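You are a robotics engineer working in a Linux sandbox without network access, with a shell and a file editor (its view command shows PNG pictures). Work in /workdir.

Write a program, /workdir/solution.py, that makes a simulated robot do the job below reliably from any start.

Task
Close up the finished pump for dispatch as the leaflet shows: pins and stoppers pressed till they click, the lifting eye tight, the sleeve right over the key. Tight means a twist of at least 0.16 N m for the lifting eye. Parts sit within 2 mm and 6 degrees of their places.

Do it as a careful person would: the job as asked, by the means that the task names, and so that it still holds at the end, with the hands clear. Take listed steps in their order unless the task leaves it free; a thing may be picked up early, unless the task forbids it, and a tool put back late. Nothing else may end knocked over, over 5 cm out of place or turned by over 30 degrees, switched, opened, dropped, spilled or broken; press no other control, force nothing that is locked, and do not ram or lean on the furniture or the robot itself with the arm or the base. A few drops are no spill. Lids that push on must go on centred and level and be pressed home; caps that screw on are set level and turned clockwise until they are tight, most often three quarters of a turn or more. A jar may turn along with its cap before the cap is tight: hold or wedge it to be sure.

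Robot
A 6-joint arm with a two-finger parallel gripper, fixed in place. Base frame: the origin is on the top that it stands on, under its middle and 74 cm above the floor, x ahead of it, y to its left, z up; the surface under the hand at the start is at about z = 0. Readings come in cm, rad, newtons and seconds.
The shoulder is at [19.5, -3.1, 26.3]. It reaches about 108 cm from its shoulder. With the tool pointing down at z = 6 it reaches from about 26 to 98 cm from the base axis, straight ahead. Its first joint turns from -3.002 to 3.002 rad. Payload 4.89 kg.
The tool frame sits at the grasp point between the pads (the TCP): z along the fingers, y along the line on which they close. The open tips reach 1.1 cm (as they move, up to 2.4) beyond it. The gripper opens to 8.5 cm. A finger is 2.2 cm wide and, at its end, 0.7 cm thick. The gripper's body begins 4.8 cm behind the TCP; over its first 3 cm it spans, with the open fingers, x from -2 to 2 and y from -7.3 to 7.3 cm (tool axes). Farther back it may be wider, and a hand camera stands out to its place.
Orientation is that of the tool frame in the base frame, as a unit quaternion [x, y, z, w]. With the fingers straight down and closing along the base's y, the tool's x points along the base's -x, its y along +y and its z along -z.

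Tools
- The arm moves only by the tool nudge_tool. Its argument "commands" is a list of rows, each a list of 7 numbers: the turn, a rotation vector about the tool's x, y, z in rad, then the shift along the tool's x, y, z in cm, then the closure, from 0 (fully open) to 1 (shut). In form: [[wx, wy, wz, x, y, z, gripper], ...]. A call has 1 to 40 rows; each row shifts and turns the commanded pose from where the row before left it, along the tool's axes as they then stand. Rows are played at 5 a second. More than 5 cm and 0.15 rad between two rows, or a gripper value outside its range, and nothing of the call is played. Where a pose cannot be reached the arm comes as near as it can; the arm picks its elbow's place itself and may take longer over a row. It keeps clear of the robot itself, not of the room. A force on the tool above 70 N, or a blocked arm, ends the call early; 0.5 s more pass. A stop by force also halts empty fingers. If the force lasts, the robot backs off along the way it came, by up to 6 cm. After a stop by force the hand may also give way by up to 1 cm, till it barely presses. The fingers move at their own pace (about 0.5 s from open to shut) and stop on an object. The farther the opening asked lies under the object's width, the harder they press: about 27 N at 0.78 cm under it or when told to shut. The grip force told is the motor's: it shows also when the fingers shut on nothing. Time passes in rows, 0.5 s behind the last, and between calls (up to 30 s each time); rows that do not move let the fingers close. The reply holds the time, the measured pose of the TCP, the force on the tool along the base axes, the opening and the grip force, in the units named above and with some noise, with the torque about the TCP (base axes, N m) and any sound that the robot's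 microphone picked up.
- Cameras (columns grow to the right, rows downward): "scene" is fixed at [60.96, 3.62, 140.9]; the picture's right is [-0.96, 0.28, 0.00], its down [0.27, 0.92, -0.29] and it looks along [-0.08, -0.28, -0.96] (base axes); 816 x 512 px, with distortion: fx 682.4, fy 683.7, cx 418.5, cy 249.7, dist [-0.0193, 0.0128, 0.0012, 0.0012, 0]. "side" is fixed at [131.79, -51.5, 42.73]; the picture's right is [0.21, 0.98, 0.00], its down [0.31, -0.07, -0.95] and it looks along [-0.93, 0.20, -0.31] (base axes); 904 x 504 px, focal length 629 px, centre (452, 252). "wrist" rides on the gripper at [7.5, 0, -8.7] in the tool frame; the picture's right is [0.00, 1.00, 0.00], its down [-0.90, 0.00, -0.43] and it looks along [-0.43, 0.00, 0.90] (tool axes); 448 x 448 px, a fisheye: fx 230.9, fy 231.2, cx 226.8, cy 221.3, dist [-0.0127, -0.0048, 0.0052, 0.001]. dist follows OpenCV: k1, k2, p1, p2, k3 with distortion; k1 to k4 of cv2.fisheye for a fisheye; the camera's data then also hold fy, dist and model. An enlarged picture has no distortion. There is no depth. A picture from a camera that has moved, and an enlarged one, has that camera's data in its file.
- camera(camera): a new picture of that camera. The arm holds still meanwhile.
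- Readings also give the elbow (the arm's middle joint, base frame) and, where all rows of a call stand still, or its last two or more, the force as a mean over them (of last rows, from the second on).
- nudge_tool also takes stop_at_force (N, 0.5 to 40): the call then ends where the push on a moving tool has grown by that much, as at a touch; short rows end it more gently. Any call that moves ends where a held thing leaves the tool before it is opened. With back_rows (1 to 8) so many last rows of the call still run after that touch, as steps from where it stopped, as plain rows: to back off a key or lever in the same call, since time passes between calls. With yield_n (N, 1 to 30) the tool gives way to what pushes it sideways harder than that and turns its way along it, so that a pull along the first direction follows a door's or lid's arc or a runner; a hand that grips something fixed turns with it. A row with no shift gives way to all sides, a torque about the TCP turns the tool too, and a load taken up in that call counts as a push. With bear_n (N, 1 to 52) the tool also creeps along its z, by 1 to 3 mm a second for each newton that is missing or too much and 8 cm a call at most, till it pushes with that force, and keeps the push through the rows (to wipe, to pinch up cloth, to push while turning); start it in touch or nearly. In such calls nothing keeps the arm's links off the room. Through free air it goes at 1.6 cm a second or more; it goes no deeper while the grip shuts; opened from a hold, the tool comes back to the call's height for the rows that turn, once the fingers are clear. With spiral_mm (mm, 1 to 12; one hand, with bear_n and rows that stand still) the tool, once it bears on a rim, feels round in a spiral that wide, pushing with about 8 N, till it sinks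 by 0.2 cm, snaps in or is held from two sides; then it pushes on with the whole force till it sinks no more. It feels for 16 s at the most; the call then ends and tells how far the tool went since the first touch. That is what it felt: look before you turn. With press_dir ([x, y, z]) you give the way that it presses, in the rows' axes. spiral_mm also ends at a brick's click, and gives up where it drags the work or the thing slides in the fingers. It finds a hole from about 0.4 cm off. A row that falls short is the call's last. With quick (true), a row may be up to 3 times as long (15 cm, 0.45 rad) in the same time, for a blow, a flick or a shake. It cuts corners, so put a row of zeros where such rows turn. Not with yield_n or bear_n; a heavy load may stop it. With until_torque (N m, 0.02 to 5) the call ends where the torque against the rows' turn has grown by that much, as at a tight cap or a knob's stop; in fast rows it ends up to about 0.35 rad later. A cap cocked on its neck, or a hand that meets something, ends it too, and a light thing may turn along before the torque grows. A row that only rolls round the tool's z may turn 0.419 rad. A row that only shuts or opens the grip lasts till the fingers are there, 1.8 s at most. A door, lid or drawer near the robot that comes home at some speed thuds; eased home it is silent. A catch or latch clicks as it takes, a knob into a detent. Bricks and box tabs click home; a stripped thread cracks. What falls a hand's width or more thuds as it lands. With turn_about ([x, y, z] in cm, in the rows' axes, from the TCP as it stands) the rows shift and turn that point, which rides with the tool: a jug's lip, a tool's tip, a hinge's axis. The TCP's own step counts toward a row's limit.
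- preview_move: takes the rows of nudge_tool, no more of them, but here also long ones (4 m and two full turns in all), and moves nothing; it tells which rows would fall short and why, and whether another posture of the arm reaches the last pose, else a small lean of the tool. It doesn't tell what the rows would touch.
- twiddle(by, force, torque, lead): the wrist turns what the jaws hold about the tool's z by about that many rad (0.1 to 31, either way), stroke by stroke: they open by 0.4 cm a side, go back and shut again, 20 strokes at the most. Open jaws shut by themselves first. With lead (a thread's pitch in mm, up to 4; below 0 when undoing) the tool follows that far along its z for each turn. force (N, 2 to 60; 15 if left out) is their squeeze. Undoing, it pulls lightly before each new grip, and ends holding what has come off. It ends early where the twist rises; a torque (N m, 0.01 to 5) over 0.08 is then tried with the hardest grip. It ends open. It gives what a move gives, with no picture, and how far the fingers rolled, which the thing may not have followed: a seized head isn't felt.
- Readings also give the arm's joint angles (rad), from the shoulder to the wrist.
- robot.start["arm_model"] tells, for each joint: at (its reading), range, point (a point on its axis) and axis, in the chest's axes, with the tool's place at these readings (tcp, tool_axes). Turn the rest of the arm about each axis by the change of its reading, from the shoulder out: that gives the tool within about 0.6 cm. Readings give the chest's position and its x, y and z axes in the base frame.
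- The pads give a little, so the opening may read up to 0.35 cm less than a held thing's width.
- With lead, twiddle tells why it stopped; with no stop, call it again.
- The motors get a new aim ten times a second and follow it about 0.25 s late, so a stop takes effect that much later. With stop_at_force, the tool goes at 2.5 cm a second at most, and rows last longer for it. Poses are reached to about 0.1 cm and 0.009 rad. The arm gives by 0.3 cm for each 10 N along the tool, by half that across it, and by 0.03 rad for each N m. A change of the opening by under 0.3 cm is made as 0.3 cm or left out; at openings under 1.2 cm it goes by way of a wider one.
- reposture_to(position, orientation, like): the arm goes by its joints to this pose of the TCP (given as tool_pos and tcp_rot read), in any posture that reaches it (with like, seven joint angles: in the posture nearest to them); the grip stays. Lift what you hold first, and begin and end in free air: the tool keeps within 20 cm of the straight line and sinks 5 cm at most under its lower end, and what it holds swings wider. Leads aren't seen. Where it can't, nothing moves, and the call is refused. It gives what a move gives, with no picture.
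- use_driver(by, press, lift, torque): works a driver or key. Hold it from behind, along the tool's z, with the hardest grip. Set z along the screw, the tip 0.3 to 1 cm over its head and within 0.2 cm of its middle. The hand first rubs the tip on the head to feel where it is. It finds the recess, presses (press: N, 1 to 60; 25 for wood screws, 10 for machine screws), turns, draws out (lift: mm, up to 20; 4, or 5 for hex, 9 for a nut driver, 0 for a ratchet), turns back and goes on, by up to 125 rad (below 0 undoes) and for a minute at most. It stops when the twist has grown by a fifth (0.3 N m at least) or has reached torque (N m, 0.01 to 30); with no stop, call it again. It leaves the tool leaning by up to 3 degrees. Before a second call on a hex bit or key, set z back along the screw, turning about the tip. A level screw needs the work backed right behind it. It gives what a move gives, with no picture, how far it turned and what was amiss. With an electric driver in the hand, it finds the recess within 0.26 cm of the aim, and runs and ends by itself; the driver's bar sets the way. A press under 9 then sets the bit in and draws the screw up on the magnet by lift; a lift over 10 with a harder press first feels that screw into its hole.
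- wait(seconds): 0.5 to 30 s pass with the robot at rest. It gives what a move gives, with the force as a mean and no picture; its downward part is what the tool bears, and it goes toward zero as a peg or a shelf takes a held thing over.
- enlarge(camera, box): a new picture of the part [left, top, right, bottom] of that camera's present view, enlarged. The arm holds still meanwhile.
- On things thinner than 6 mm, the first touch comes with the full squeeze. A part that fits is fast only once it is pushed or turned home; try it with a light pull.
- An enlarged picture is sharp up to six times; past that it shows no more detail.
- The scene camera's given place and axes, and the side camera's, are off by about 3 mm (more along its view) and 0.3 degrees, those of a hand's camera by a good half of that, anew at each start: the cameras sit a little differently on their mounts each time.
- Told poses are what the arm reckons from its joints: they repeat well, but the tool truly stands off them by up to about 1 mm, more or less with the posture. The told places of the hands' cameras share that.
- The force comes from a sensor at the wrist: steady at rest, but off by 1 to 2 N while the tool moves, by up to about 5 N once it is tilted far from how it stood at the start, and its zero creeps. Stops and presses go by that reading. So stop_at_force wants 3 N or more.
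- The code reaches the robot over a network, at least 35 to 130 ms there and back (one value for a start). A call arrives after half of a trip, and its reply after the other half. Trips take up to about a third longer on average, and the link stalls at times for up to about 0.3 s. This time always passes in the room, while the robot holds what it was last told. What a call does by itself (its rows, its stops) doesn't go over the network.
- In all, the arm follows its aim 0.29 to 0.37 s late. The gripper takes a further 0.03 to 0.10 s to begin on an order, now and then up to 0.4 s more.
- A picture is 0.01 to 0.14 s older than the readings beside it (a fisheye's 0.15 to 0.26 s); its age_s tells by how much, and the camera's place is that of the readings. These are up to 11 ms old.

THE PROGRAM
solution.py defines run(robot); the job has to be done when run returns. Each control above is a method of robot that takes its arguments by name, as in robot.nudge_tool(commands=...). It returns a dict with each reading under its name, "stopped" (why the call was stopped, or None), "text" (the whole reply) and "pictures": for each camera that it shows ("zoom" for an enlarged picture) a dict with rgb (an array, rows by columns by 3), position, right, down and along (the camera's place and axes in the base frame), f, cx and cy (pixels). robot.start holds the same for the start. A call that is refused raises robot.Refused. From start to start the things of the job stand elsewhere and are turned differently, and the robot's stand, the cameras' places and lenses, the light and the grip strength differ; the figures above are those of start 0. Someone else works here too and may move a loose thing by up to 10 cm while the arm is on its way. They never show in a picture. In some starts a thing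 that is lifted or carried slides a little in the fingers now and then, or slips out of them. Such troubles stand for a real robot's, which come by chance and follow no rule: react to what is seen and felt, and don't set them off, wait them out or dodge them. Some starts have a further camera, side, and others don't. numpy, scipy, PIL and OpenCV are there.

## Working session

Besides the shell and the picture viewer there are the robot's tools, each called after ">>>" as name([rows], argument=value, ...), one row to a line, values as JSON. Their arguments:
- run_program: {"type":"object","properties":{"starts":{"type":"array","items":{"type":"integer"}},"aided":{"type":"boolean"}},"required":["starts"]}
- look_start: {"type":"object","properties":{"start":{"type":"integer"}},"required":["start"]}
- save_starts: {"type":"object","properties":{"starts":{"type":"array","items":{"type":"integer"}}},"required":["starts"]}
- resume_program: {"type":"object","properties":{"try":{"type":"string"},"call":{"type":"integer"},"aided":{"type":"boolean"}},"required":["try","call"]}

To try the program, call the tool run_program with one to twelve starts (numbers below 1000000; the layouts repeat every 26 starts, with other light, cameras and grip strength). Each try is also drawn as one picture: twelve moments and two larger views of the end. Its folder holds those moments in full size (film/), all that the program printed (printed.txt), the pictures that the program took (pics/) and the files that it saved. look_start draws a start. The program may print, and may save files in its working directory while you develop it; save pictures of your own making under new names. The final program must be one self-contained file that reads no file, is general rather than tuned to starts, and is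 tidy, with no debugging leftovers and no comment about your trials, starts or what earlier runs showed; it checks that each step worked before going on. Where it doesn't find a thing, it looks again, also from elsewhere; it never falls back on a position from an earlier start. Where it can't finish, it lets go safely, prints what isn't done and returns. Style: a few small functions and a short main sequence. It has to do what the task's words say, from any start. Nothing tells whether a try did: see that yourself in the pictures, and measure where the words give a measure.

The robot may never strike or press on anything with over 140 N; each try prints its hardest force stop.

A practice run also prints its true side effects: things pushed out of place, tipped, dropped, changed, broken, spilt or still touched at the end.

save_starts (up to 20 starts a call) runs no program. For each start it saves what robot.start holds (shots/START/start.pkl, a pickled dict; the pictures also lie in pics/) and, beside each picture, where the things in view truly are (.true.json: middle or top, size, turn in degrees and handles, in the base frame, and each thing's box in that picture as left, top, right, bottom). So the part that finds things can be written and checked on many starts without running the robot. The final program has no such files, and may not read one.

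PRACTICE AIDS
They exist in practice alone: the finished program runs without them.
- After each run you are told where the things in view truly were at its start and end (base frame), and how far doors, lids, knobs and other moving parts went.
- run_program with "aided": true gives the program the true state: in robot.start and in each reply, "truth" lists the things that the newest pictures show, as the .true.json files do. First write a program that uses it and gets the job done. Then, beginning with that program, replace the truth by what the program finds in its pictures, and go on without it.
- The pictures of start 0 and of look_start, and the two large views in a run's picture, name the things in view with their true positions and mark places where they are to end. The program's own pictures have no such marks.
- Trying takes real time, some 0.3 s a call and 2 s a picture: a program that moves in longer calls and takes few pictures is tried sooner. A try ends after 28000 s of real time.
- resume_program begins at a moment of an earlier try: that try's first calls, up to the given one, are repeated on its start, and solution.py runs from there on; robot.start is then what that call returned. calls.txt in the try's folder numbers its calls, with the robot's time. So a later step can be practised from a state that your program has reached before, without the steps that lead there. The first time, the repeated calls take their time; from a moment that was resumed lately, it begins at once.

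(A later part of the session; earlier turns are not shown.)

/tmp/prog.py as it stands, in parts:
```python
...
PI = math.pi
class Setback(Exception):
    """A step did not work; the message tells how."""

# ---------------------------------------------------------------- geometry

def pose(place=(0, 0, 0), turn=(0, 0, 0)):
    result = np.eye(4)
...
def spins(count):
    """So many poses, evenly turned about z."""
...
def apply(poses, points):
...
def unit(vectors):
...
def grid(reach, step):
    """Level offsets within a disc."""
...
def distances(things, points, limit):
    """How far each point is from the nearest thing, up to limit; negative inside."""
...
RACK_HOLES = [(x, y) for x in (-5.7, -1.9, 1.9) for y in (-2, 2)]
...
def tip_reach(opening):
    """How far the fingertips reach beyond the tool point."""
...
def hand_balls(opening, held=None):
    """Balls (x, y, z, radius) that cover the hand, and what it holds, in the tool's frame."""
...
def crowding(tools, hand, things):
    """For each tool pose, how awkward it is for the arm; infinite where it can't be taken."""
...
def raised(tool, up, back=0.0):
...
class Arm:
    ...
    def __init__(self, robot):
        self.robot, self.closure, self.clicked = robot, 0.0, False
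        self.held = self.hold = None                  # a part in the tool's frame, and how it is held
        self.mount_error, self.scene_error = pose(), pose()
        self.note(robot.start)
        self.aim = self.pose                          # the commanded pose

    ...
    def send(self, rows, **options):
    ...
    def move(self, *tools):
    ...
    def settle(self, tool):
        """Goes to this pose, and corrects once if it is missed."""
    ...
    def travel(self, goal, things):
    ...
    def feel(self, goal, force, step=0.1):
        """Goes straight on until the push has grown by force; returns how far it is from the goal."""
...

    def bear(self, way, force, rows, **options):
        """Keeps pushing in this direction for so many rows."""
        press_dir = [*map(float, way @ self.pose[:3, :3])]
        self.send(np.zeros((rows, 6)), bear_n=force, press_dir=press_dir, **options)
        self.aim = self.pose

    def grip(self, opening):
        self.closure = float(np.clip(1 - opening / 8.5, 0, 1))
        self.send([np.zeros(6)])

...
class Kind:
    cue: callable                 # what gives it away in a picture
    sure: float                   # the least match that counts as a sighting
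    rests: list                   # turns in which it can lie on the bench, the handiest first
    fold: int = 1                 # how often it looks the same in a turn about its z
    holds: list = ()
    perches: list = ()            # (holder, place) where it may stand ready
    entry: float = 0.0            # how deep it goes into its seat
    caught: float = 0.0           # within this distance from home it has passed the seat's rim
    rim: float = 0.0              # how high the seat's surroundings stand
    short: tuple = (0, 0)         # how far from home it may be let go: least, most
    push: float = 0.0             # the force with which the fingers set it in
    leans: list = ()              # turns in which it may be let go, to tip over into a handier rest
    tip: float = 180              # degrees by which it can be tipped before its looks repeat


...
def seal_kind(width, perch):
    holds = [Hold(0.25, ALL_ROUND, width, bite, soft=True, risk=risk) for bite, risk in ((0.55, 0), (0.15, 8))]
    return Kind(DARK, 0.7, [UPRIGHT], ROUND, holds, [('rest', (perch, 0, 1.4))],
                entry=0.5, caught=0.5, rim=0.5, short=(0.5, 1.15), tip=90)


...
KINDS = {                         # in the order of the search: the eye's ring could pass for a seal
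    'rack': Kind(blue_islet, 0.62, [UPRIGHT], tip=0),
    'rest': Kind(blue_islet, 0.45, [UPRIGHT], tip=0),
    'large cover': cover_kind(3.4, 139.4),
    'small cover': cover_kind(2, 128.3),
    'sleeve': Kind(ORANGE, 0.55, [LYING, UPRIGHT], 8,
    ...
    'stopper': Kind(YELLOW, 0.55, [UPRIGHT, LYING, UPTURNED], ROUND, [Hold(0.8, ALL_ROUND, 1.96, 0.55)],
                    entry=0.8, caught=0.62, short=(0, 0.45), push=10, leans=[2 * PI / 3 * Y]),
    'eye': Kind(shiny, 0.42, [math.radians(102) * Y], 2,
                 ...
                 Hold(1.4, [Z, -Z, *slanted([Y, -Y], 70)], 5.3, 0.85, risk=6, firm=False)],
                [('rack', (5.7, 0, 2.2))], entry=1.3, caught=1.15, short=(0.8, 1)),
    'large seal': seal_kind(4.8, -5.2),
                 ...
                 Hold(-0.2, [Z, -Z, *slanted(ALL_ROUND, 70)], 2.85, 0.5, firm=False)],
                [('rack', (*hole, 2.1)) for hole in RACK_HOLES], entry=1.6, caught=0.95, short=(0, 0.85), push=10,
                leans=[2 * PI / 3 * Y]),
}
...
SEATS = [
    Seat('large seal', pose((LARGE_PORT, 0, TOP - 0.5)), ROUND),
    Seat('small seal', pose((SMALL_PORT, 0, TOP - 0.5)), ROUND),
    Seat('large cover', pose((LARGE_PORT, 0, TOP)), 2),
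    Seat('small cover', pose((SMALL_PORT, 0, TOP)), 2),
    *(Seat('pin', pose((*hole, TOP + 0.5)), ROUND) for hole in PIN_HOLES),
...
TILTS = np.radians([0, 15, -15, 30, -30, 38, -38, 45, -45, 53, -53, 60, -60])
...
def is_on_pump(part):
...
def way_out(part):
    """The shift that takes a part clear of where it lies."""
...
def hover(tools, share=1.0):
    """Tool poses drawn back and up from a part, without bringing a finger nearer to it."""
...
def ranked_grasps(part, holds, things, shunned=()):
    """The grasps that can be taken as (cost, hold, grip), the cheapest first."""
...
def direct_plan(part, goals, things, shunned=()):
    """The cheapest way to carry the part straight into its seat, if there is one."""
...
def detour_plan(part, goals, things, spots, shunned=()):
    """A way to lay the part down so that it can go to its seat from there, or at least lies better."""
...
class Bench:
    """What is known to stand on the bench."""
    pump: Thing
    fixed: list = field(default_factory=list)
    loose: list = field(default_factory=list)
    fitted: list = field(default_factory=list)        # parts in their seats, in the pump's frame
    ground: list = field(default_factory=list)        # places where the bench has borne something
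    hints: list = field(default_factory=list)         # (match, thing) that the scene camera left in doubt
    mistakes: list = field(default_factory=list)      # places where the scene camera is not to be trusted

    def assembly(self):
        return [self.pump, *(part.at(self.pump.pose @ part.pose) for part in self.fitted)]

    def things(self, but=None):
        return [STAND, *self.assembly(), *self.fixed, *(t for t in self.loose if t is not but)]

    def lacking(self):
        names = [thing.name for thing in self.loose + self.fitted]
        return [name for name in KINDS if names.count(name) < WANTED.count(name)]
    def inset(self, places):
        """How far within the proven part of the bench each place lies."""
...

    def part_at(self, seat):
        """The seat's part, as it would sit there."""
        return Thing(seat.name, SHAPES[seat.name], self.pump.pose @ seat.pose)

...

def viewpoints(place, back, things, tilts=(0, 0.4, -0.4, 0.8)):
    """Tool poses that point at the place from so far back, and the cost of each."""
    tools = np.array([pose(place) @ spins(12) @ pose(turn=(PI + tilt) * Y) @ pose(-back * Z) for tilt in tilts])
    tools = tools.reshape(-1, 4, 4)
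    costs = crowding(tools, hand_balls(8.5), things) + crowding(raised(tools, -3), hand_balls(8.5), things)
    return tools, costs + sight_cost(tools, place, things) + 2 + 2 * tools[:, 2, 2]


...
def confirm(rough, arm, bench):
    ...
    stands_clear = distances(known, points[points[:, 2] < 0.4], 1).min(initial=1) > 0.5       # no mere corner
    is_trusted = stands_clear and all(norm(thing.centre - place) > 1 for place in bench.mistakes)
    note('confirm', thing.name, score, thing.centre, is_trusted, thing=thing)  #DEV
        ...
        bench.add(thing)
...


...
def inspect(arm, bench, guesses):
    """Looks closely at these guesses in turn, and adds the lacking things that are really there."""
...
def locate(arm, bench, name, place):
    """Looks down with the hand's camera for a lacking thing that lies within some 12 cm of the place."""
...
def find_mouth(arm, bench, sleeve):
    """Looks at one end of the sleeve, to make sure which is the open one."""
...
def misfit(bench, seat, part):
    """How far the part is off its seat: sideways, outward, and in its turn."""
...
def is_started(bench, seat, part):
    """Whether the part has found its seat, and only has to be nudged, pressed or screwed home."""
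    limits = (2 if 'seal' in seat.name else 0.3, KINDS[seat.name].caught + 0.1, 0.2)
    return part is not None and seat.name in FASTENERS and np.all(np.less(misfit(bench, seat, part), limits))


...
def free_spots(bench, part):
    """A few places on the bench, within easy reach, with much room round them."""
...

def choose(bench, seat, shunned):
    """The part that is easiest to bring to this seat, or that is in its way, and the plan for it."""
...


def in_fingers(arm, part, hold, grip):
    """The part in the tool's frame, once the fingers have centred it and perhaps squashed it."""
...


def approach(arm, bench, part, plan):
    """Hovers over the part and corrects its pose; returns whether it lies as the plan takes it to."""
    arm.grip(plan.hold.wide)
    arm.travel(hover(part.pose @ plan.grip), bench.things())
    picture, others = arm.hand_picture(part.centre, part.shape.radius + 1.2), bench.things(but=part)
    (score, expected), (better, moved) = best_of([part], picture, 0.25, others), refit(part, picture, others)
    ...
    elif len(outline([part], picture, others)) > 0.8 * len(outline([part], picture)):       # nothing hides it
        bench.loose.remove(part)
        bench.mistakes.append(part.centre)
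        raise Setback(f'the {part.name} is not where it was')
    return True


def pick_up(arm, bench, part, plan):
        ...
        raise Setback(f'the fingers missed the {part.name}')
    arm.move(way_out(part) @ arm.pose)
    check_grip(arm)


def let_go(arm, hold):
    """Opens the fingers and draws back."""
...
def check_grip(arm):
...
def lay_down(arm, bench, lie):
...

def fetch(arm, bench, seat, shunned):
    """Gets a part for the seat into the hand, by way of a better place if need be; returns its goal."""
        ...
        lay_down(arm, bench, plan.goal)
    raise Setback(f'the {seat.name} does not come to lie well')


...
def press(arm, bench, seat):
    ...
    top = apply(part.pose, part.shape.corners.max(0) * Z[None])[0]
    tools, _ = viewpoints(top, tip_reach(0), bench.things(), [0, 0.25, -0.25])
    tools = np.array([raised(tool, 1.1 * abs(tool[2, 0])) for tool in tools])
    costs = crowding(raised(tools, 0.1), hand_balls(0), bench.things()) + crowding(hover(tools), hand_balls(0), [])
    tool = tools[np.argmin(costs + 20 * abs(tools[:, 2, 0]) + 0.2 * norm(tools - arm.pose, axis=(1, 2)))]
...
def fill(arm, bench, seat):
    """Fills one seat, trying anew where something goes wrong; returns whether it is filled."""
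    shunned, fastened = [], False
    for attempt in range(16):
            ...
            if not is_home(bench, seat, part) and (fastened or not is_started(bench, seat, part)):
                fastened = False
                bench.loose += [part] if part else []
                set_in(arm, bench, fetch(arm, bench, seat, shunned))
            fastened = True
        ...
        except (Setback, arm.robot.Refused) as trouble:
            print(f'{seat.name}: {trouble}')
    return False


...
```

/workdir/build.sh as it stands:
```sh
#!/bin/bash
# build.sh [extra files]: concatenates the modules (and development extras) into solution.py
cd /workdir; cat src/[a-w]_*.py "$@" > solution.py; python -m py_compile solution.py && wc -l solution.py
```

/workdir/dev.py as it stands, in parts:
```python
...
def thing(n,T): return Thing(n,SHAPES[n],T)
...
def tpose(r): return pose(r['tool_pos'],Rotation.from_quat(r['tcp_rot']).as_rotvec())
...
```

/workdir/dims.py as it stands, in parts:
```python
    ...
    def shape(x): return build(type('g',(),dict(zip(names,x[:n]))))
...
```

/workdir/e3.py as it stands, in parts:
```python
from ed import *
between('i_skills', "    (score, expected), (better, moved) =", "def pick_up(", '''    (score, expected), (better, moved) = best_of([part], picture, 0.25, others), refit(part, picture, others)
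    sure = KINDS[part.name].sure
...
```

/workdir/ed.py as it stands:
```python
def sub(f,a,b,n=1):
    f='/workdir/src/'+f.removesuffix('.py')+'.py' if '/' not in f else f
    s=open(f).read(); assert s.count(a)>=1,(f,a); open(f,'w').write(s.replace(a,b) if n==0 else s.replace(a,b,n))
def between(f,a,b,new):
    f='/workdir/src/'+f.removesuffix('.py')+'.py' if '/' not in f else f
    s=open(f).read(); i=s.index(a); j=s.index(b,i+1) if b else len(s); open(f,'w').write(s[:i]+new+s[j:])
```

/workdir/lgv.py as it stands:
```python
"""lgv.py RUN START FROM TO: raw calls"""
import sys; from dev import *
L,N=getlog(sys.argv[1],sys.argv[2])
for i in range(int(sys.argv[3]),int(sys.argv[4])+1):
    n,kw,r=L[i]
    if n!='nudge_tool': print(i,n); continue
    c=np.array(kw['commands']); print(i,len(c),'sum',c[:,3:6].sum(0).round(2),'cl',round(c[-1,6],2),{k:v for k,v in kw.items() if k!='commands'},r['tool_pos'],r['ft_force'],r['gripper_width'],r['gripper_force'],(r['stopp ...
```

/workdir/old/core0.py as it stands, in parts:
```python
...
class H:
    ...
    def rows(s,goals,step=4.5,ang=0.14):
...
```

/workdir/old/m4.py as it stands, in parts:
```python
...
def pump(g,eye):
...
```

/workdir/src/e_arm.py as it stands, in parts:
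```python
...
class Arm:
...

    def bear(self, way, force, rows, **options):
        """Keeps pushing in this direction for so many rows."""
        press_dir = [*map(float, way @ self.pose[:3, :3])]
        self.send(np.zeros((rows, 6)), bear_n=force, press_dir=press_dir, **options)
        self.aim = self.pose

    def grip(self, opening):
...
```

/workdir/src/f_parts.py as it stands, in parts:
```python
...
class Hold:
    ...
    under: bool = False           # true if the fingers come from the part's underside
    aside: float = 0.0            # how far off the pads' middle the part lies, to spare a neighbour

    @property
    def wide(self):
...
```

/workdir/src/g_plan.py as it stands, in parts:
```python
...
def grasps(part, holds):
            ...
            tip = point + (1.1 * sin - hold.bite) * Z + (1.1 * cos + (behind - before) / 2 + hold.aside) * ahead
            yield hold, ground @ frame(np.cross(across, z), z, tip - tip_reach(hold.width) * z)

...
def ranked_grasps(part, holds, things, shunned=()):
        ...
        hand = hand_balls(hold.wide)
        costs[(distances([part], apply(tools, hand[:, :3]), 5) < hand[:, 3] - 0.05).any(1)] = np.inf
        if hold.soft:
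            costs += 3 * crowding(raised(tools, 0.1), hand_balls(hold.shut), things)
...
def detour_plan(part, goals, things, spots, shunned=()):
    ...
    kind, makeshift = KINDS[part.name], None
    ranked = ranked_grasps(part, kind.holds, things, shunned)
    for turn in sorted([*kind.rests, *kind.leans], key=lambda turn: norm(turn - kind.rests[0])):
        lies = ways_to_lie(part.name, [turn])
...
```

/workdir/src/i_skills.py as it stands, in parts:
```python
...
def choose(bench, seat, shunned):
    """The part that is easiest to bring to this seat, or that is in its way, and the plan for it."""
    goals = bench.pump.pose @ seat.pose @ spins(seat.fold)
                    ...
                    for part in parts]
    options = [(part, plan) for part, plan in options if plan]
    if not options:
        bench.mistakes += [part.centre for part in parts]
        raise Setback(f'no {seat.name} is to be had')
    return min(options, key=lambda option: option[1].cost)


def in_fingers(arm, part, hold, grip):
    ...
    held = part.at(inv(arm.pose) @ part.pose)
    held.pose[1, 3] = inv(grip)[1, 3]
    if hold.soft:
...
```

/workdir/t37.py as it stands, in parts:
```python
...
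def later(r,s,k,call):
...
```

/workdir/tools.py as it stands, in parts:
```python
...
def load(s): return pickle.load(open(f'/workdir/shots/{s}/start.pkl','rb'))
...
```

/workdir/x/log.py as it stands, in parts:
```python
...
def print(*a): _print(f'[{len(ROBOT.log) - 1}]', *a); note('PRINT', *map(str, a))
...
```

```bash
cd /workdir && export OPENBLAS_NUM_THREADS=1 && rm -rf /tmp/src_c10 && cp -r src /tmp/src_c10 && cat > /tmp/e.py <<'EOF'
from ed import *
# --- arm
sub('e_arm','''        self.held = self.hold = None                  # a part in the tool's frame, and how it is held
''','''        self.held = self.hold = None                  # a part in the tool's frame, and how it is held
        self.grasp = pose()                           # the last grasp that was aimed at
''')
between('e_arm','    def bear(','    def grip(','''    def bear(self, way, force, rows, shift=np.zeros(3), **options):
        """Keeps pushing in this direction for so many rows, and meanwhile slides by shift."""
        axes = self.pose[:3, :3]
        self.send([(0, 0, 0, *shift @ axes / rows)] * rows, bear_n=force, press_dir=(way @ axes).tolist(), **options)
        self.aim = self.pose

''')
# --- parts
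sub('f_parts','''    rim: float = 0.0 ''','''    astray: tuple = (0, 0)        # how far sideways and outward it may stand and still be brought home
    rim: float = 0.0 ''')
sub('f_parts','entry=0.5, caught=0.5, rim=0.5,','entry=0.5, caught=0.5, astray=(2, 0.6), rim=0.5,')
sub('f_parts','''entry=0.8, caught=0.62, short=(0, 0.45), push=10, leans=[2 * PI / 3 * Y]),''','''entry=0.8, caught=0.62, astray=(0.3, 0.72), short=(0, 0.45), push=10, leans=[2 * PI / 3 * Y]),''')
sub('f_parts','''entry=1.3, caught=1.15, short=(0.8, 1)),''','''entry=1.3, caught=1.1, astray=(0.3, 1.4), short=(0.8, 1), push=7),''')
sub('f_parts','''for hole in RACK_HOLES], entry=1.6, caught=0.95, short=(0, 0.85), push=10,
                leans=[2 * PI / 3 * Y]),''','''for hole in RACK_HOLES],
                entry=1.6, caught=0.95, astray=(0.3, 1.05), short=(0, 0.85), push=10, leans=[2 * PI / 3 * Y]),''')
# --- finding
sub('h_find','''is not to be trusted
''','''is not to be trusted
    shunned: list = field(default_factory=list)       # grasps that went wrong
''')
sub('h_find','''    def part_at(self, seat):''','''    def is_doubted(self, place):
        return any(norm(place - mistake) < 1 for mistake in self.mistakes)

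    def part_at(self, seat):''')
sub('h_find','''stands_clear and all(norm(thing.centre - place) > 1 for place in bench.mistakes)''','''stands_clear and not bench.is_doubted(thing.centre)''')
between('h_find','def viewpoints(','    costs = crowding(tools, hand_balls(8.5)','''def pointing(place, back, tilts):
    """Tool poses that point at the place from so far back, from all round."""
    return np.vstack([pose(place) @ spins(12) @ pose(turn=(PI + tilt) * Y) @ pose(-back * Z) for tilt in tilts])


def viewpoints(place, back, things, tilts=(0, 0.4, -0.4, 0.8)):
    """Tool poses from which to look at the place, and the cost of each."""
    tools = pointing(place, back, tilts)
''')
# --- skills
between('i_skills',"    limits = (2 if 'seal'","\n\n# ------","""    return part is not None and np.all(np.less(misfit(bench, seat, part), (*KINDS[seat.name].astray, 0.2)))
""")
between('i_skills','def choose(','def in_fingers(','''def choose(bench, seat):
    """The part that is easiest to bring to this seat, or that is in its way, and the plan for it, if any."""
    goals = bench.pump.pose @ seat.pose @ spins(seat.fold)
    parts = [part for part in bench.loose if part.name == seat.name]
    parts = list(filter(is_on_pump, parts)) or parts
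    if not parts:
        raise Setback(f'no {seat.name} is to be had')
    options = [(part, direct_plan(part, goals, bench.things(but=part), bench.shunned)) for part in parts]
    if not any(plan and plan.cost < 7 + plan.hold.risk for _, plan in options):
        options += [(part, detour_plan(part, goals, bench.things(but=part), free_spots(bench, part), bench.shunned))
                    for part in parts]
    return min(options, key=lambda option: option[1].cost if option[1] else np.inf)


def drag_out(arm, bench, part):
    """Slides a part into the open, under a corner of the shut fingertips."""
    others, shifts, skin = bench.things(but=part), grid(5, 1), apply(part.pose, part.shape.skin)
    room = distances(others, part.centre + shifts[:, None] + np.outer(range(12), Z), 6).min(1)
    rub = distances(others, skin + np.linspace(0.2 * shifts, shifts, 5)[:, :, None], 0).min((0, 2))
    shift = shifts[np.argmax(np.minimum(room, 2 + bench.inset(part.centre + shifts)) + 10 * rub)]
    tools = pointing(part.centre, tip_reach(0), TILTS)
    tools = np.array([tool @ pose(math.copysign(1.1, tool[2, 0]) * X) for tool in tools])
    stations = (tools, raised(tools, 2), hover(raised(tools, 2)), pose(shift) @ tools)
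    costs = sum(crowding(station, hand_balls(0), others) for station in stations) + 2 * tools[:, 2, 2]
    note('DRAG', part.name, part.centre, shift, costs.min(), tools[costs.argmin()][:3, 2], tools[costs.argmin()][:3, 0])  #DEV
    if costs.min() == np.inf or is_on_pump(part):
        raise Setback(f'the {part.name} is out of reach of the fingers')
    tool = tools[costs.argmin()]
    arm.grip(0)
    arm.travel(hover(raised(tool, 2)), bench.things())
    arm.settle(raised(tool, 2))
    arm.feel(tool, 4)
    arm.bear(-Z, 4, 16, shift)
    arm.move(hover(arm.pose))
    bench.loose.remove(part)
    locate(arm, bench, part.name, part.centre + shift)


''')
sub('i_skills','''    arm.grip(plan.hold.wide)
    arm.travel(hover(part.pose @ plan.grip), bench.things())
''','''    arm.grasp = part.pose @ plan.grip
    arm.grip(plan.hold.wide)
    arm.travel(hover(arm.grasp), bench.things())
''')
sub('i_skills','''        bench.loose.remove(part)
        bench.mistakes.append(part.centre)
        raise Setback(f'the {part.name} is not where it was')
''','''        bench.doubt(part)
        raise Setback(f'the {part.name} is not where it was')
''')
sub('h_find','''    def is_doubted(self, place):''','''    def doubt(self, part):
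        self.loose.remove(part)
        self.mistakes.append(part.centre)

    def is_doubted(self, place):''')
sub('i_skills','''    arm.move(way_out(part) @ arm.pose)
    check_grip(arm)
''','''    if arm.feel(way_out(part) @ arm.pose, 18, 0.4) > 1:
        let_go(arm, plan.hold)
        raise Setback(f'the {part.name} does not come free')
    check_grip(arm)
''')
between('i_skills','def fetch(','    raise Setback(f\'the {seat.name} does not come to lie','''def fetch(arm, bench, seat):
    """Gets a part for the seat into the hand, by way of a better place if need be; returns its goal."""
    for _ in range(6):
        for part in bench.loose:
            if part.name == seat.name == 'sleeve' and not is_on_pump(part):
                find_mouth(arm, bench, part)
        part, plan = choose(bench, seat)
        if plan: note('PLAN', seat.name, plan.cost, plan.seated, part.centre, 'width', plan.hold.width, 'tilts', np.degrees(np.arccos(-np.array([(part.pose @ plan.grip)[2, 2], (plan.goal @ plan.grip)[2, 2]]).clip(-1, 1))).round())  #DEV
        if plan is None and bench.is_doubted(part.centre):
            drag_out(arm, bench, part)
        elif plan is None:                            # a closer look comes before any dragging
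            bench.doubt(part)
            inspect(arm, bench, [part])
        elif approach(arm, bench, part, plan):
            pick_up(arm, bench, part, plan)
            if plan.seated:
                return plan.goal
            lay_down(arm, bench, plan.goal)
''')
sub('i_skills','''    tools, _ = viewpoints(top, tip_reach(0), bench.things(), [0, 0.25, -0.25])
    tools = np.array([raised(tool, 1.1 * abs(tool[2, 0])) for tool in tools])
''','''    tools = np.array([raised(tool, 1.1 * abs(tool[2, 0])) for tool in pointing(top, tip_reach(0), [0, 0.25, -0.25])])
''')
sub('i_skills','shunned, fastened = [], False','fastened = False')
sub('i_skills','fetch(arm, bench, seat, shunned))','fetch(arm, bench, seat))')
sub('i_skills','''            print(f'{seat.name}: {trouble}')
    return False''','''            print(f'{seat.name}: {trouble}')
            bench.shunned.append(arm.grasp)
    return False''')
EOF
python /tmp/e.py && grep -n "choose(" *.py x/*.py | head; cat > t40.py <<'EOF'
from t37 import *
import __main__
class Fake:
    def __getattr__(s,n): raise SystemExit
def note(*a,**k): print(*a)
import dev; dev.note=note
b,t=later(31,89,9,543); t0=time.time(); p,pl=choose(b,SEATS[9]); print(pl and (pl.cost,pl.seated,pl.hold.width,pl.goal.round(2)),time.time()-t0)
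b,t=later(31,88,12,454); t0=time.time(); p,pl=choose(b,SEATS[12]); print(pl,time.time()-t0); print(b.pump.pose.round(2))
drag_out(Fake(),b,p)
EOF
python t40.py
```

```text
solution.py:1593:def choose(bench, seat, shunned):
solution.py:1694:        part, plan = choose(bench, seat, shunned)
t11.py:23:                part,plan=choose(bench,seat,[]); r=norm(part.centre[:2]-SHOULDER[:2])
t12.py:15:            part,plan=choose(bench,SEATS[si],[]); o+=f"{plan.cost:.0f}(w{plan.hold.width},{tilt(part.pose@plan.grip)},{tilt(plan.goal@plan.grip)}){'' if plan.seated else '>'}"
t33.py:7:t=time.time(); p,plan=choose(b,SEATS[9],[]); print(time.time()-t,plan.cost,plan.hold.aside,plan.hold.width,plan.seated)
t35.py:12:            try: p,plan=choose(b,seat,[]); res=(round(plan.cost,1),plan.seated,plan.hold.width,plan.hold.aside)
t38.py:5:b=state(31,89,7); p,plan=choose(b,SEATS[7],[]); b.loose.remove(p)
x/e4.py:11:    part, plan = choose(bench, SEATS[14], [])
(np.float64(37.614077521000084), False, 1.4, array([[  0.  ,   0.5 ,  -0.87,  -0.61],
       [  1.  ,   0.  ,   0.  , -42.8 ],
       [  0.  ,  -0.87,  -0.5 ,   1.14],
       [  0.  ,   0.  ,   0.  ,   1.  ]])) 96.67547154426575
None 0.22339272499084473
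[[ 1.   -0.   -0.   55.02]
 [ 0.    1.   -0.    0.43]
 [ 0.    0.    1.   -0.03]
 [ 0.    0.    0.    1.  ]]
DRAG eye [53.861 -4.248  0.96 ] [-2 -3  0] inf [ 0.  0. -1.] [-1.  0. -0.]Traceback (most recent call last):
  File "/workdir/t40.py", line 9, in <module>
    drag_out(Fake(),b,p)
    ~~~~~~~~^^^^^^^^^^^^
  File "/tmp/prog.py", line 1638, in drag_out
    raise Setback(f'the {part.name} is out of reach of the fingers')
dev.Setback: the eye is out of reach of the fingers
```

```bash
cd /workdir && export OPENBLAS_NUM_THREADS=1 && cat > /tmp/e.py <<'EOF'
from ed import *
between('i_skills','def drag_out(','    arm.grip(0)\n    arm.travel(hover(raised(tool, 2))','''def way_to_drag(bench, part):
    """Where to put a corner of the shut fingertips on a part, and the shift into the open: (tool, shift)."""
    others, shifts, skin = bench.things(but=part), grid(5, 1), apply(part.pose, part.shape.skin)
    room = distances(others, part.centre + shifts[:, None] + np.outer(range(12), Z), 6).min(1)
    rub = distances(others, skin + np.linspace(0.2 * shifts, shifts, 5)[:, :, None], 0).min((0, 2))
    shift = shifts[np.argmax(np.minimum(room, 2 + bench.inset(part.centre + shifts)) + 10 * rub)]
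    for place in part.centre + np.outer(np.arange(0, part.shape.radius / 2, 0.3), unit(shift)):
        tools = pointing(place, tip_reach(0), TILTS)
        tools = np.array([tool @ pose(math.copysign(1.1, tool[2, 0]) * X) for tool in tools])
        stations = (tools, raised(tools, 0.5), hover(tools), pose(shift) @ tools)
        costs = sum(crowding(station, hand_balls(0), others) for station in stations) + 2 * tools[:, 2, 2]
        note('DRAG', part.name, place, shift, costs.min(), tools[costs.argmin()][:3, 2], tools[costs.argmin()][:3, 0])  #DEV
        if costs.min() < 12 and not is_on_pump(part):
            return tools[costs.argmin()], shift
    raise Setback(f'the {part.name} is out of reach of the fingers')


def drag_out(arm, bench, part):
    """Slides a part that the fingers can't get round into the open."""
    tool, shift = way_to_drag(bench, part)
''')
between('i_skills','    arm.travel(hover(raised(tool, 2))','    arm.bear(-Z, 4','''    arm.travel(hover(tool), bench.things())
    arm.feel(tool, 4)
''')
EOF
python /tmp/e.py; sed -i 's/^b,t=later(31,89.*$//' t40.py;  python t40.py
```

```text
None 0.21396708488464355
[[ 1.   -0.   -0.   55.02]
 [ 0.    1.   -0.    0.43]
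 [ 0.    0.    1.   -0.03]
 [ 0.    0.    0.    1.  ]]
DRAG eye [53.861 -4.248  0.96 ] [-2 -3  0] inf [ 0.  0. -1.] [-1.  0. -0.]
DRAG eye [53.695 -4.497  0.96 ] [-2 -3  0] inf [ 0.  0. -1.] [-1.  0. -0.]
DRAG eye [53.528 -4.747  0.96 ] [-2 -3  0] inf [ 0.  0. -1.] [-1.  0. -0.]
DRAG eye [53.362 -4.996  0.96 ] [-2 -3  0] 4.4010282723999135 [ 0.     0.866 -0.5  ] [0.    0.5   0.866]
```

```bash
cd /workdir && export OPENBLAS_NUM_THREADS=1 && cat > mk2.py <<'EOF'
"""mk2.py RUN START SEAT CALL [LAST]: resumes at a 'locate' note of that call, with the part found there"""
import sys,pickle,base64,os
r,s,seat,call=map(int,sys.argv[1:5]); last=int(sys.argv[5]) if len(sys.argv)>5 else seat
L,N=pickle.load(open(f'/workdir/runs/{r:03d}_start{s}/log.pkl','rb'))
i,a,k=[n for n in N if n[1][0]=='STATE' and n[1][1]==seat][-1]; st=k['state']
t=[kk['thing'] for i,a,kk in N if i==call and a[0]=='locate'][0]
st['bench']['loose']=[x for x in st['bench']['loose'] if x[1]!=t[1]]+[t]
from dev import tpose
j=max(j for j in range(call+1) if L[j][0]=='nudge_tool')
st['arm'].update(pose=tpose(L[j][2]),aim=tpose(L[j][2]),closure=L[j][1]['commands'][-1][-1],opening=L[j][2]['gripper_width'],held=None)
open('x/res.py','w').write(f"\n\nimport pickle, base64\nRESUME = pickle.loads(base64.b64decode({base64.b64encode(pickle.dumps(dict(call=call,seat=seat,last=last,state=st)))!r}))\n")
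os.system('./build.sh x/res.py x/log.py'); print(f'resume {r:03d}_start{s} call {call}')
EOF
python mk2.py 31 88 12 454
```

```text
2021 solution.py
resume 031_start88 call 454
```

>>> resume_program(try="031_start88", call=454)

```text
start 88: the program ran to its end; ended at 2607 s after 343 calls; force stops 0; side effects: none; picture: runs/032_start88/film.png
truly, at the start (base frame, cm): large port seal middle [46.8, -12.9, 1.7], turned 6.0 degrees; large port cover middle [21.1, -2.2, 1.5], turned -97.0 degrees; small port seal middle [53.1, -12.3, 1.7], turned 6.0 degrees; small port cover middle [31.6, -12.4, 1.5], turned 22.0 degrees; shaft key middle [58.1, -11.8, 1.9], turned 6.0 degrees; shaft sleeve middle [32.5, 4.7, 2.5], turned -54.0 degrees; push pin middle [67.4, -14.5, 0.7], turned -135.0 degrees; push pin middle [72.7, -8.3, 0.7], turned 176.0 degrees; push pin middle [72.9, -17.5, 0.7], turned 160.0 degrees; push pin middle [81.7, 1.3, 0.7], turned -146.0 degrees; push pin middle [66.9, -8.7, 0.7], turned 170.0 degrees; push pin middle [85.4, -7.5, 1.9], turned 0.0 degrees; dust stopper middle [78.9, 7.5, 1.1], turned 5.0 degrees; dust stopper middle [83.1, 10.2, 1.1], turned -34.0 degrees; lifting eye middle [89.2, -16.0, 0.9], turned -177.0 degrees; leaflet middle [53.3, 24.1, 13.3], turned -9.0 degrees
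truly, at the end (base frame, cm): large port seal middle [62.2, 0.4, 12.9], turned 43.0 degrees; large port cover middle [62.2, 0.5, 13.9], turned 180.0 degrees; small port seal middle [50.2, 0.5, 12.9], turned 41.0 degrees; small port cover middle [50.2, 0.5, 13.9], turned 1.0 degrees; shaft key middle [58.1, -11.8, 1.9], turned 6.0 degrees; shaft sleeve middle [32.5, 4.7, 2.5], turned -54.0 degrees; push pin middle [50.2, -2.4, 13.5], turned -69.0 degrees; push pin middle [64.0, 4.0, 13.5], turned -134.0 degrees; push pin middle [64.0, -3.0, 13.5], turned -75.0 degrees; push pin middle [60.4, 4.0, 13.5], turned 0.0 degrees; push pin middle [50.2, 3.4, 13.5], turned -1.0 degrees; push pin middle [60.4, -3.0, 13.5], turned 45.0 degrees; dust stopper middle [68.6, 2.6, 13.4], turned -12.0 degrees; dust stopper middle [68.6, -1.6, 13.4], turned -49.0 degrees; lifting eye middle [53.5, -3.2, 0.9], turned 95.0 degrees
[478] eye: no eye is to be had
[513] eye: no eye is to be had
[593] eye: the eye is out of reach of the fingers
[607] eye: the eye is out of reach of the fingers
[621] eye: the eye is out of reach of the fingers
[635] eye: the eye is out of reach of the fingers
[669] eye: no eye is to be had
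[684] eye: the eye is out of reach of the fingers
[698] eye: the eye is out of reach of the fingers
[712] eye: the eye is out of reach of the fingers
[726] eye: the eye is out of reach of the fingers
[740] eye: the eye is out of reach of the fingers
[754] eye: the eye is out of reach of the fingers
[768] eye: the eye is out of reach of the fingers
[782] eye: the eye is out of reach of the fingers
[796] eye: the eye is out of reach of the fingers
[797] Not fitted: eye, key, sleeve
calls 798 cpu 895
```

```bash
cd /workdir && grep -v "confirm\|rank\|leads\|free" runs/032_start88/notes.txt | cut -c1-200 | head -60
```

```text
[454] STATE 12 eye 1
[458] locate eye 0.59 [53.87 -4.25  0.97] [-0.97  0.09 -0.21]
[458] locate eye 0.59 [53.87 -4.25  0.97] [-0.97  0.09 -0.21]
[458] DRAG eye [53.87 -4.25  0.97] [-2 -3  0] inf [ 0.  0. -1.] [-1.  0. -0.]
[458] DRAG eye [53.71 -4.5   0.97] [-2 -3  0] inf [ 0.  0. -1.] [-1.  0. -0.]
[458] DRAG eye [53.54 -4.75  0.97] [-2 -3  0] inf [ 0.  0. -1.] [-1.  0. -0.]
[458] DRAG eye [53.37 -5.    0.97] [-2 -3  0] 4.33 [ 0.    0.87 -0.5 ] [0.   0.5  0.87]
[470] locate eye 0.21 [ 55.22 -13.76   0.94] [ 0.98  0.04 -0.21]
[470] locate eye 0.21 [ 55.22 -13.76   0.94] [ 0.98  0.04 -0.21]
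[474] locate eye 0.14 [ 60.43 -10.03   0.95] [ 0.78  0.59 -0.21]
[474] locate eye 0.14 [ 60.43 -10.03   0.95] [ 0.78  0.59 -0.21]
[478] locate eye 0.04 [46.43 -2.73  0.95] [-0.8   0.57 -0.21]
[478] locate eye 0.04 [46.43 -2.73  0.95] [-0.8   0.57 -0.21]
[478] PRINT eye: no eye is to be had
[482] examine eye 0.18 0.14 [ 0.14  0.18  0.07  0.17 -0.03  0.02  0.03 -0.04] [-0.33 -0.    0.06] [-0.06  0.02  2.64]
[482] examine eye 0.18 0.21 [ 0.14  0.18  0.07  0.17 -0.03  0.02  0.03 -0.04] [-0.33 -0.    0.06] [-0.06  0.02  2.64]
[493] locate eye 0.72 [53.73 -3.97  0.95] [-0.98 -0.01 -0.21]
[493] locate eye 0.72 [53.73 -3.97  0.95] [-0.98 -0.01 -0.21]
[493] SURVEY 0 lacks [] 135
[493] DRAG eye [53.73 -3.97  0.95] [ 2 -3  0] inf [ 0.  0. -1.] [-1.  0. -0.]
[493] DRAG eye [53.89 -4.22  0.95] [ 2 -3  0] inf [ 0.  0. -1.] [-1.  0. -0.]
[493] DRAG eye [54.06 -4.47  0.95] [ 2 -3  0] inf [ 0.  0. -1.] [-1.  0. -0.]
[493] DRAG eye [54.22 -4.72  0.95] [ 2 -3  0] inf [ 0.  0. -1.] [-1.  0. -0.]
[493] DRAG eye [54.39 -4.97  0.95] [ 2 -3  0] 7.64 [ 0.   0.8 -0.6] [0.  0.6 0.8]
[505] locate eye 0.06 [59.04 -9.63  0.96] [-0.57  0.8  -0.21]
[505] locate eye 0.06 [59.04 -9.63  0.96] [-0.57  0.8  -0.21]
[509] locate eye 0.19 [ 51.04 -11.11   0.95] [-0.97 -0.12 -0.21]
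[509] locate eye 0.19 [ 51.04 -11.11   0.95] [-0.97 -0.12 -0.21]
[513] locate eye 0.14 [ 46.73 -12.93   3.86] [-0.18  0.19 -0.97]
[513] locate eye 0.14 [ 46.73 -12.93   3.86] [-0.18  0.19 -0.97]
[513] PRINT eye: no eye is to be had
[517] examine eye 0.15 0.09 [ 0.07  0.15  0.1   0.02 -0.03 -0.02  0.04 -0.04] [-0.36 -0.05  0.08] [ 0.03 -0.01  2.1 ]
[517] examine eye 0.15 0.21 [ 0.07  0.15  0.1   0.02 -0.03 -0.02  0.04 -0.04] [-0.36 -0.05  0.08] [ 0.03 -0.01  2.1 ]
[528] locate eye 0.1 [ 48.02 -16.28   0.94] [-0.08 -0.98 -0.21]
[528] locate eye 0.1 [ 48.02 -16.28   0.94] [-0.08 -0.98 -0.21]
[532] locate eye 0.11 [ 54.85 -10.42   0.95] [ 0.97  0.09 -0.21]
[532] locate eye 0.11 [ 54.85 -10.42   0.95] [ 0.97  0.09 -0.21]
[561] SCAN 29 lacks ['eye'] 330
[589] SCAN 28 lacks ['eye'] 403
[593] locate eye 0.61 [53.68 -3.65  0.94] [-0.98 -0.04 -0.21]
[593] locate eye 0.61 [53.68 -3.65  0.94] [-0.98 -0.04 -0.21]
[593] SURVEY 61 lacks [] 427
[593] DRAG eye [53.68 -3.65  0.94] [-2 -4  0] inf [ 0.  0. -1.] [-1.  0. -0.]
[593] DRAG eye [53.55 -3.92  0.94] [-2 -4  0] inf [ 0.  0. -1.] [-1.  0. -0.]
[593] DRAG eye [53.42 -4.19  0.94] [-2 -4  0] inf [ 0.  0. -1.] [-1.  0. -0.]
[593] DRAG eye [53.28 -4.46  0.94] [-2 -4  0] inf [ 0.  0. -1.] [-1.  0. -0.]
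[593] DRAG eye [53.15 -4.72  0.94] [-2 -4  0] inf [ 0.  0. -1.] [-1.  0. -0.]
[593] PRINT eye: the eye is out of reach of the fingers
[597] examine eye 0.17 0.19 [ 0.17  0.13  0.07  0.07  0.04  0.04  0.01 -0.  ] [ 0.27  0.16 -0.08] [0.01 0.04 2.57]
[597] examine eye 0.17 0.16 [ 0.17  0.13  0.07  0.07  0.04  0.04  0.01 -0.  ] [ 0.27  0.16 -0.08] [0.01 0.04 2.57]
[607] locate eye 0.72 [53.68 -3.66  0.95] [-0.98 -0.05 -0.21]
[607] locate eye 0.72 [53.68 -3.66  0.95] [-0.98 -0.05 -0.21]
[607] SURVEY 0 lacks [] 457
[607] DRAG eye [53.68 -3.66  0.95] [-2 -4  0] inf [ 0.  0. -1.] [-1.  0. -0.]
[607] DRAG eye [53.54 -3.93  0.95] [-2 -4  0] inf [ 0.  0. -1.] [-1.  0. -0.]
[607] DRAG eye [53.41 -4.2   0.95] [-2 -4  0] inf [ 0.  0. -1.] [-1.  0. -0.]
[607] DRAG eye [53.27 -4.47  0.95] [-2 -4  0] inf [ 0.  0. -1.] [-1.  0. -0.]
[607] DRAG eye [53.14 -4.73  0.95] [-2 -4  0] inf [ 0.  0. -1.] [-1.  0. -0.]
[607] PRINT eye: the eye is out of reach of the fingers
[611] examine eye 0.2 0.18 [ 0.2   0.18  0.09  0.12 -0.04  0.07 -0.01 -0.01] [ 0.26  0.18 -0.09] [-0.    0.01  2.56]
```

```bash
cd /workdir && export OPENBLAS_NUM_THREADS=1 && python lgv.py 32 88 458 466 | cut -c1-260; python lgv.py 32 88 493 500 | cut -c1-260; python vw.py 32 88 '458,466,493' 3 500
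```

```text
458 enlarge
459 1 sum [0. 0. 0.] cl 1.0 {} [57.39, -10.49, 7.96] [2.9, -0.4, 0.4] 0.0 36.4 
460 8 sum [ 1.3  -3.58  1.26] cl 1.0 {} [53.34, -9.98, 8.15] [3.0, -0.6, 0.3] 0.0 36.6 
461 40 sum [-1.68  0.02  3.52] cl 1.0 {'stop_at_force': 4} [53.4, -7.74, 5.06] [2.4, -0.9, 1.1] 0.0 36.0 
462 23 sum [-0.95  0.01  1.98] cl 1.0 {'stop_at_force': 4} [53.42, -6.54, 3.46] [2.2, -1.7, -0.1] 0.0 36.2 stopped in row 23: the force on the tool changed by as much as was ask
463 16 sum [-1.52 -1.98 -2.6 ] cl 1.0 {'bear_n': 4, 'press_dir': [-0.8642830073025691, 0.0015939059595485028, 0.5030033228039545]} [51.44, -9.45, 2.36] [2.6, -0.3, 0.5] 0.0 36.2 
464 3 sum [ 2.59 -0.   -5.51] cl 1.0 {} [51.47, -12.95, 7.35] [2.0, -0.5, 0.1] 0.0 36.3 
465 13 sum [ 9.02 -2.18 -6.65] cl 1.0 {} [51.88, -7.27, 19.0] [0.6, -0.7, -0.7] 0.0 36.1 
466 enlarge
493 enlarge
494 1 sum [0. 0. 0.] cl 1.0 {} [52.79, -7.11, 10.14] [0.5, -1.0, -0.6] 0.0 36.1 
495 29 sum [-6.19 -2.25 -1.38] cl 1.0 {} [54.42, -9.49, 8.66] [1.9, -0.7, 0.7] 0.0 36.2 
496 40 sum [-1.42 -0.02  3.57] cl 1.0 {'stop_at_force': 4} [54.44, -7.57, 5.35] [1.5, -0.9, -0.2] 0.0 36.1 
497 26 sum [-0.91 -0.01  2.29] cl 1.0 {'stop_at_force': 4} [54.44, -6.46, 3.25] [2.1, -1.6, 1.6] 0.0 35.8 
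498 16 sum [-1.82  1.99 -2.39] cl 1.0 {'bear_n': 4, 'press_dir': [-0.7965656141613441, -0.003152518316391517, 0.6045438643837397]} [56.33, -9.33, 2.31] [0.0, 2.2, 5.7] 0.0 36.0 
499 3 sum [ 2.4  0.  -5.8] cl 1.0 {} [56.32, -12.58, 7.64] [1.8, -0.9, -0.2] 0.0 36.3 
500 14 sum [ 8.14  2.54 -6.97] cl 1.0 {} [55.74, -6.97, 18.9] [-0.1, -1.1, -1.0] 0.0 35.9 [ WARN:0@0.368] global loadsave.cpp:275 findDecoder imread_(''): can't open/read file: check file path/integrity
Traceback (most recent call last):
  File "/workdir/vw.py", line 19, in <module>
    for i,a,k,p in pictures(sys.argv[1],s):
                   ~~~~~~~~^^^^^^^^^^^^^^^
  File "/workdir/vw.py", line 11, in pictures
    yield i,a,k,Picture(shot_of(L[i]),k['camera'],[fingers(k['screens'],k['w'])])
                        ~~~~~~~^^^^^^
  File "/workdir/dev.py", line 36, in shot_of
    s=dict(entry[2]['pictures'][key]); s['rgb']=cv2.imdecode(s.pop('png'),1) if 'png' in s else cv2.imread(s['path'])[...,::-1].copy(); return s
                                                                                                ~~~~~~~~~~~~~~~~~~~~~^^^^^^^^^^
TypeError: 'NoneType' object is not subscriptable
```

View /workdir/v/a.png

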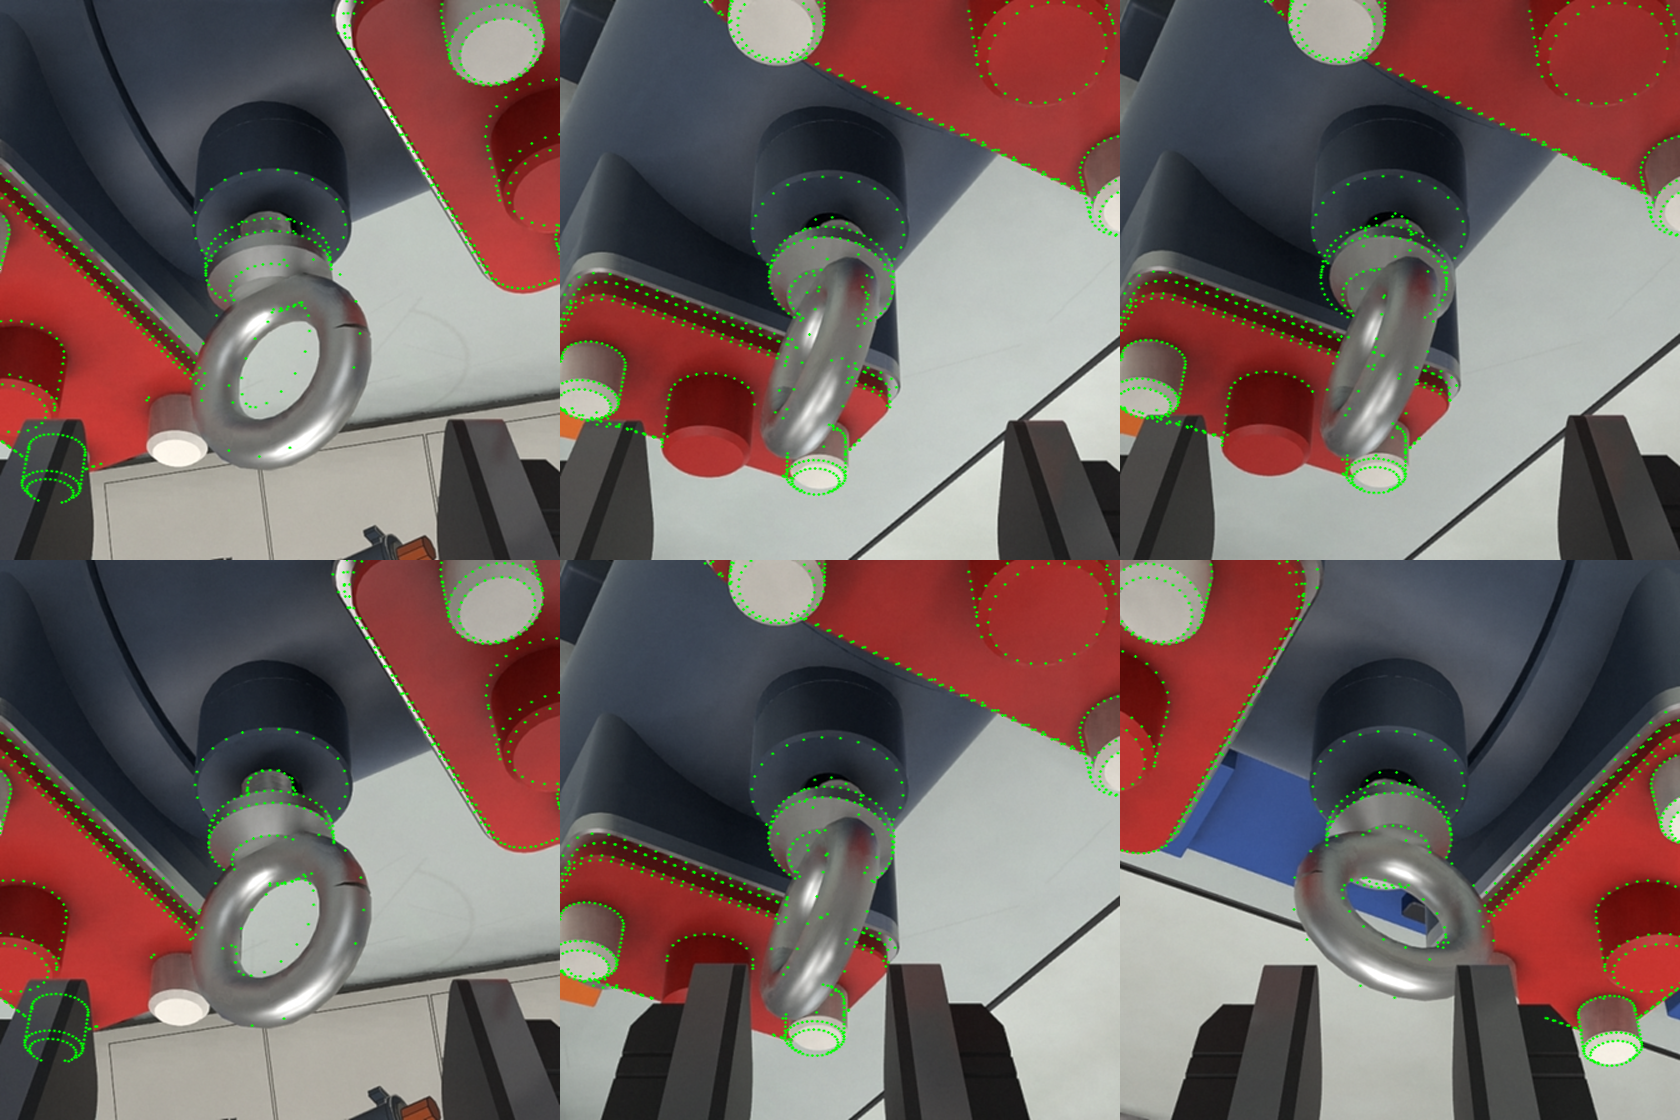

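```bash
cd /workdir && export OPENBLAS_NUM_THREADS=1 && cp src/i_skills.py /tmp/i_drag.py && cat > /tmp/e.py <<'EOF'
from ed import *
between('i_skills','def way_to_drag(','def in_fingers(','')
between('e_arm','    def bear(','    def grip(','''    def bear(self, way, force, rows, **options):
        """Keeps pushing in this direction for so many rows."""
        self.send(np.zeros((rows, 6)), bear_n=force, press_dir=(way @ self.pose[:3, :3]).tolist(), **options)
        self.aim = self.pose

''')
between('i_skills','        if plan is None and bench.is_doubted','            pick_up(arm, bench, part, plan)','''        if approach(arm, bench, part, plan):
''')
sub('i_skills',"        if plan: note('PLAN'","        note('PLAN'")
sub('i_skills',', and the plan for it, if any."""',', and the plan for it."""')
sub('i_skills','''    if not parts:
        raise Setback(f'no {seat.name} is to be had')
''','')
sub('i_skills','''    return min(options, key=lambda option: option[1].cost if option[1] else np.inf)
''','''    options = [(part, plan) for part, plan in options if plan]
    if not options:
        bench.mistakes += [part.centre for part in parts]
        raise Setback(f'no {seat.name} is to be had')
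    return min(options, key=lambda option: option[1].cost)
''')
sub('i_skills','''        bench.doubt(part)
''','''        bench.loose.remove(part)
        bench.mistakes.append(part.centre)
''')
between('h_find','    def doubt(self','    def part_at(','')
sub('h_find','''stands_clear and not bench.is_doubted(thing.centre)''','''stands_clear and all(norm(thing.centre - place) > 1 for place in bench.mistakes)''')
sub('f_parts','''to spare a neighbour
''','''to spare a neighbour
    nudge: float = 0.0            # how far the fingers shift the part along their line, out of a corner
''')
sub('g_plan','tip - tip_reach(hold.width) * z)','tip - tip_reach(hold.width) * z + hold.nudge * across)')
sub('g_plan','''        costs[(distances([part], apply(tools, hand[:, :3]), 5) < hand[:, 3] - 0.05).any(1)] = np.inf
''','''        costs[(distances([part], apply(tools, hand[:, :3] - hold.nudge * Y), 5) < hand[:, 3] - 0.05).any(1)] = np.inf
''')
sub('g_plan','''    ranked = ranked_grasps(part, kind.holds, things, shunned)
''','''    nudging = [replace(hold, nudge=nudge) for hold in kind.holds for nudge in (-0.7, 0.7)]
    ranked = ranked_grasps(part, kind.holds, things, shunned) or ranked_grasps(part, nudging, things, shunned)
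''')
sub('i_skills','held.pose[1, 3] = inv(grip)[1, 3]','held.pose[1, 3] = inv(grip)[1, 3] + hold.nudge')
EOF
python /tmp/e.py; cat > t40.py <<'EOF'
from t37 import *
b,t=later(31,88,12,454); t0=time.time()
R=ranked_grasps(t,[replace(hold, nudge=nudge) for hold in KINDS['eye'].holds for nudge in (-0.7, 0.7)],b.things(but=t)); print([(round(c,1),h.width,h.nudge,(t.pose@g)[:3,2].round(2),(t.pose@g)[:3,0].round(2)) for c,h,g in R])
p,pl=choose(b,SEATS[12]); print(pl.cost,pl.hold.width,pl.hold.nudge,(p.pose@pl.grip).round(2),pl.goal.round(2),time.time()-t0)
EOF
python t40.py
```

```text
[]Traceback (most recent call last):
  File "/workdir/t40.py", line 4, in <module>
    p,pl=choose(b,SEATS[12]); print(pl.cost,pl.hold.width,pl.hold.nudge,(p.pose@pl.grip).round(2),pl.goal.round(2),time.time()-t0)
         ~~~~~~^^^^^^^^^^^^^
  File "/tmp/prog.py", line 1618, in choose
    raise Setback(f'no {seat.name} is to be had')
dev.Setback: no eye is to be had
```

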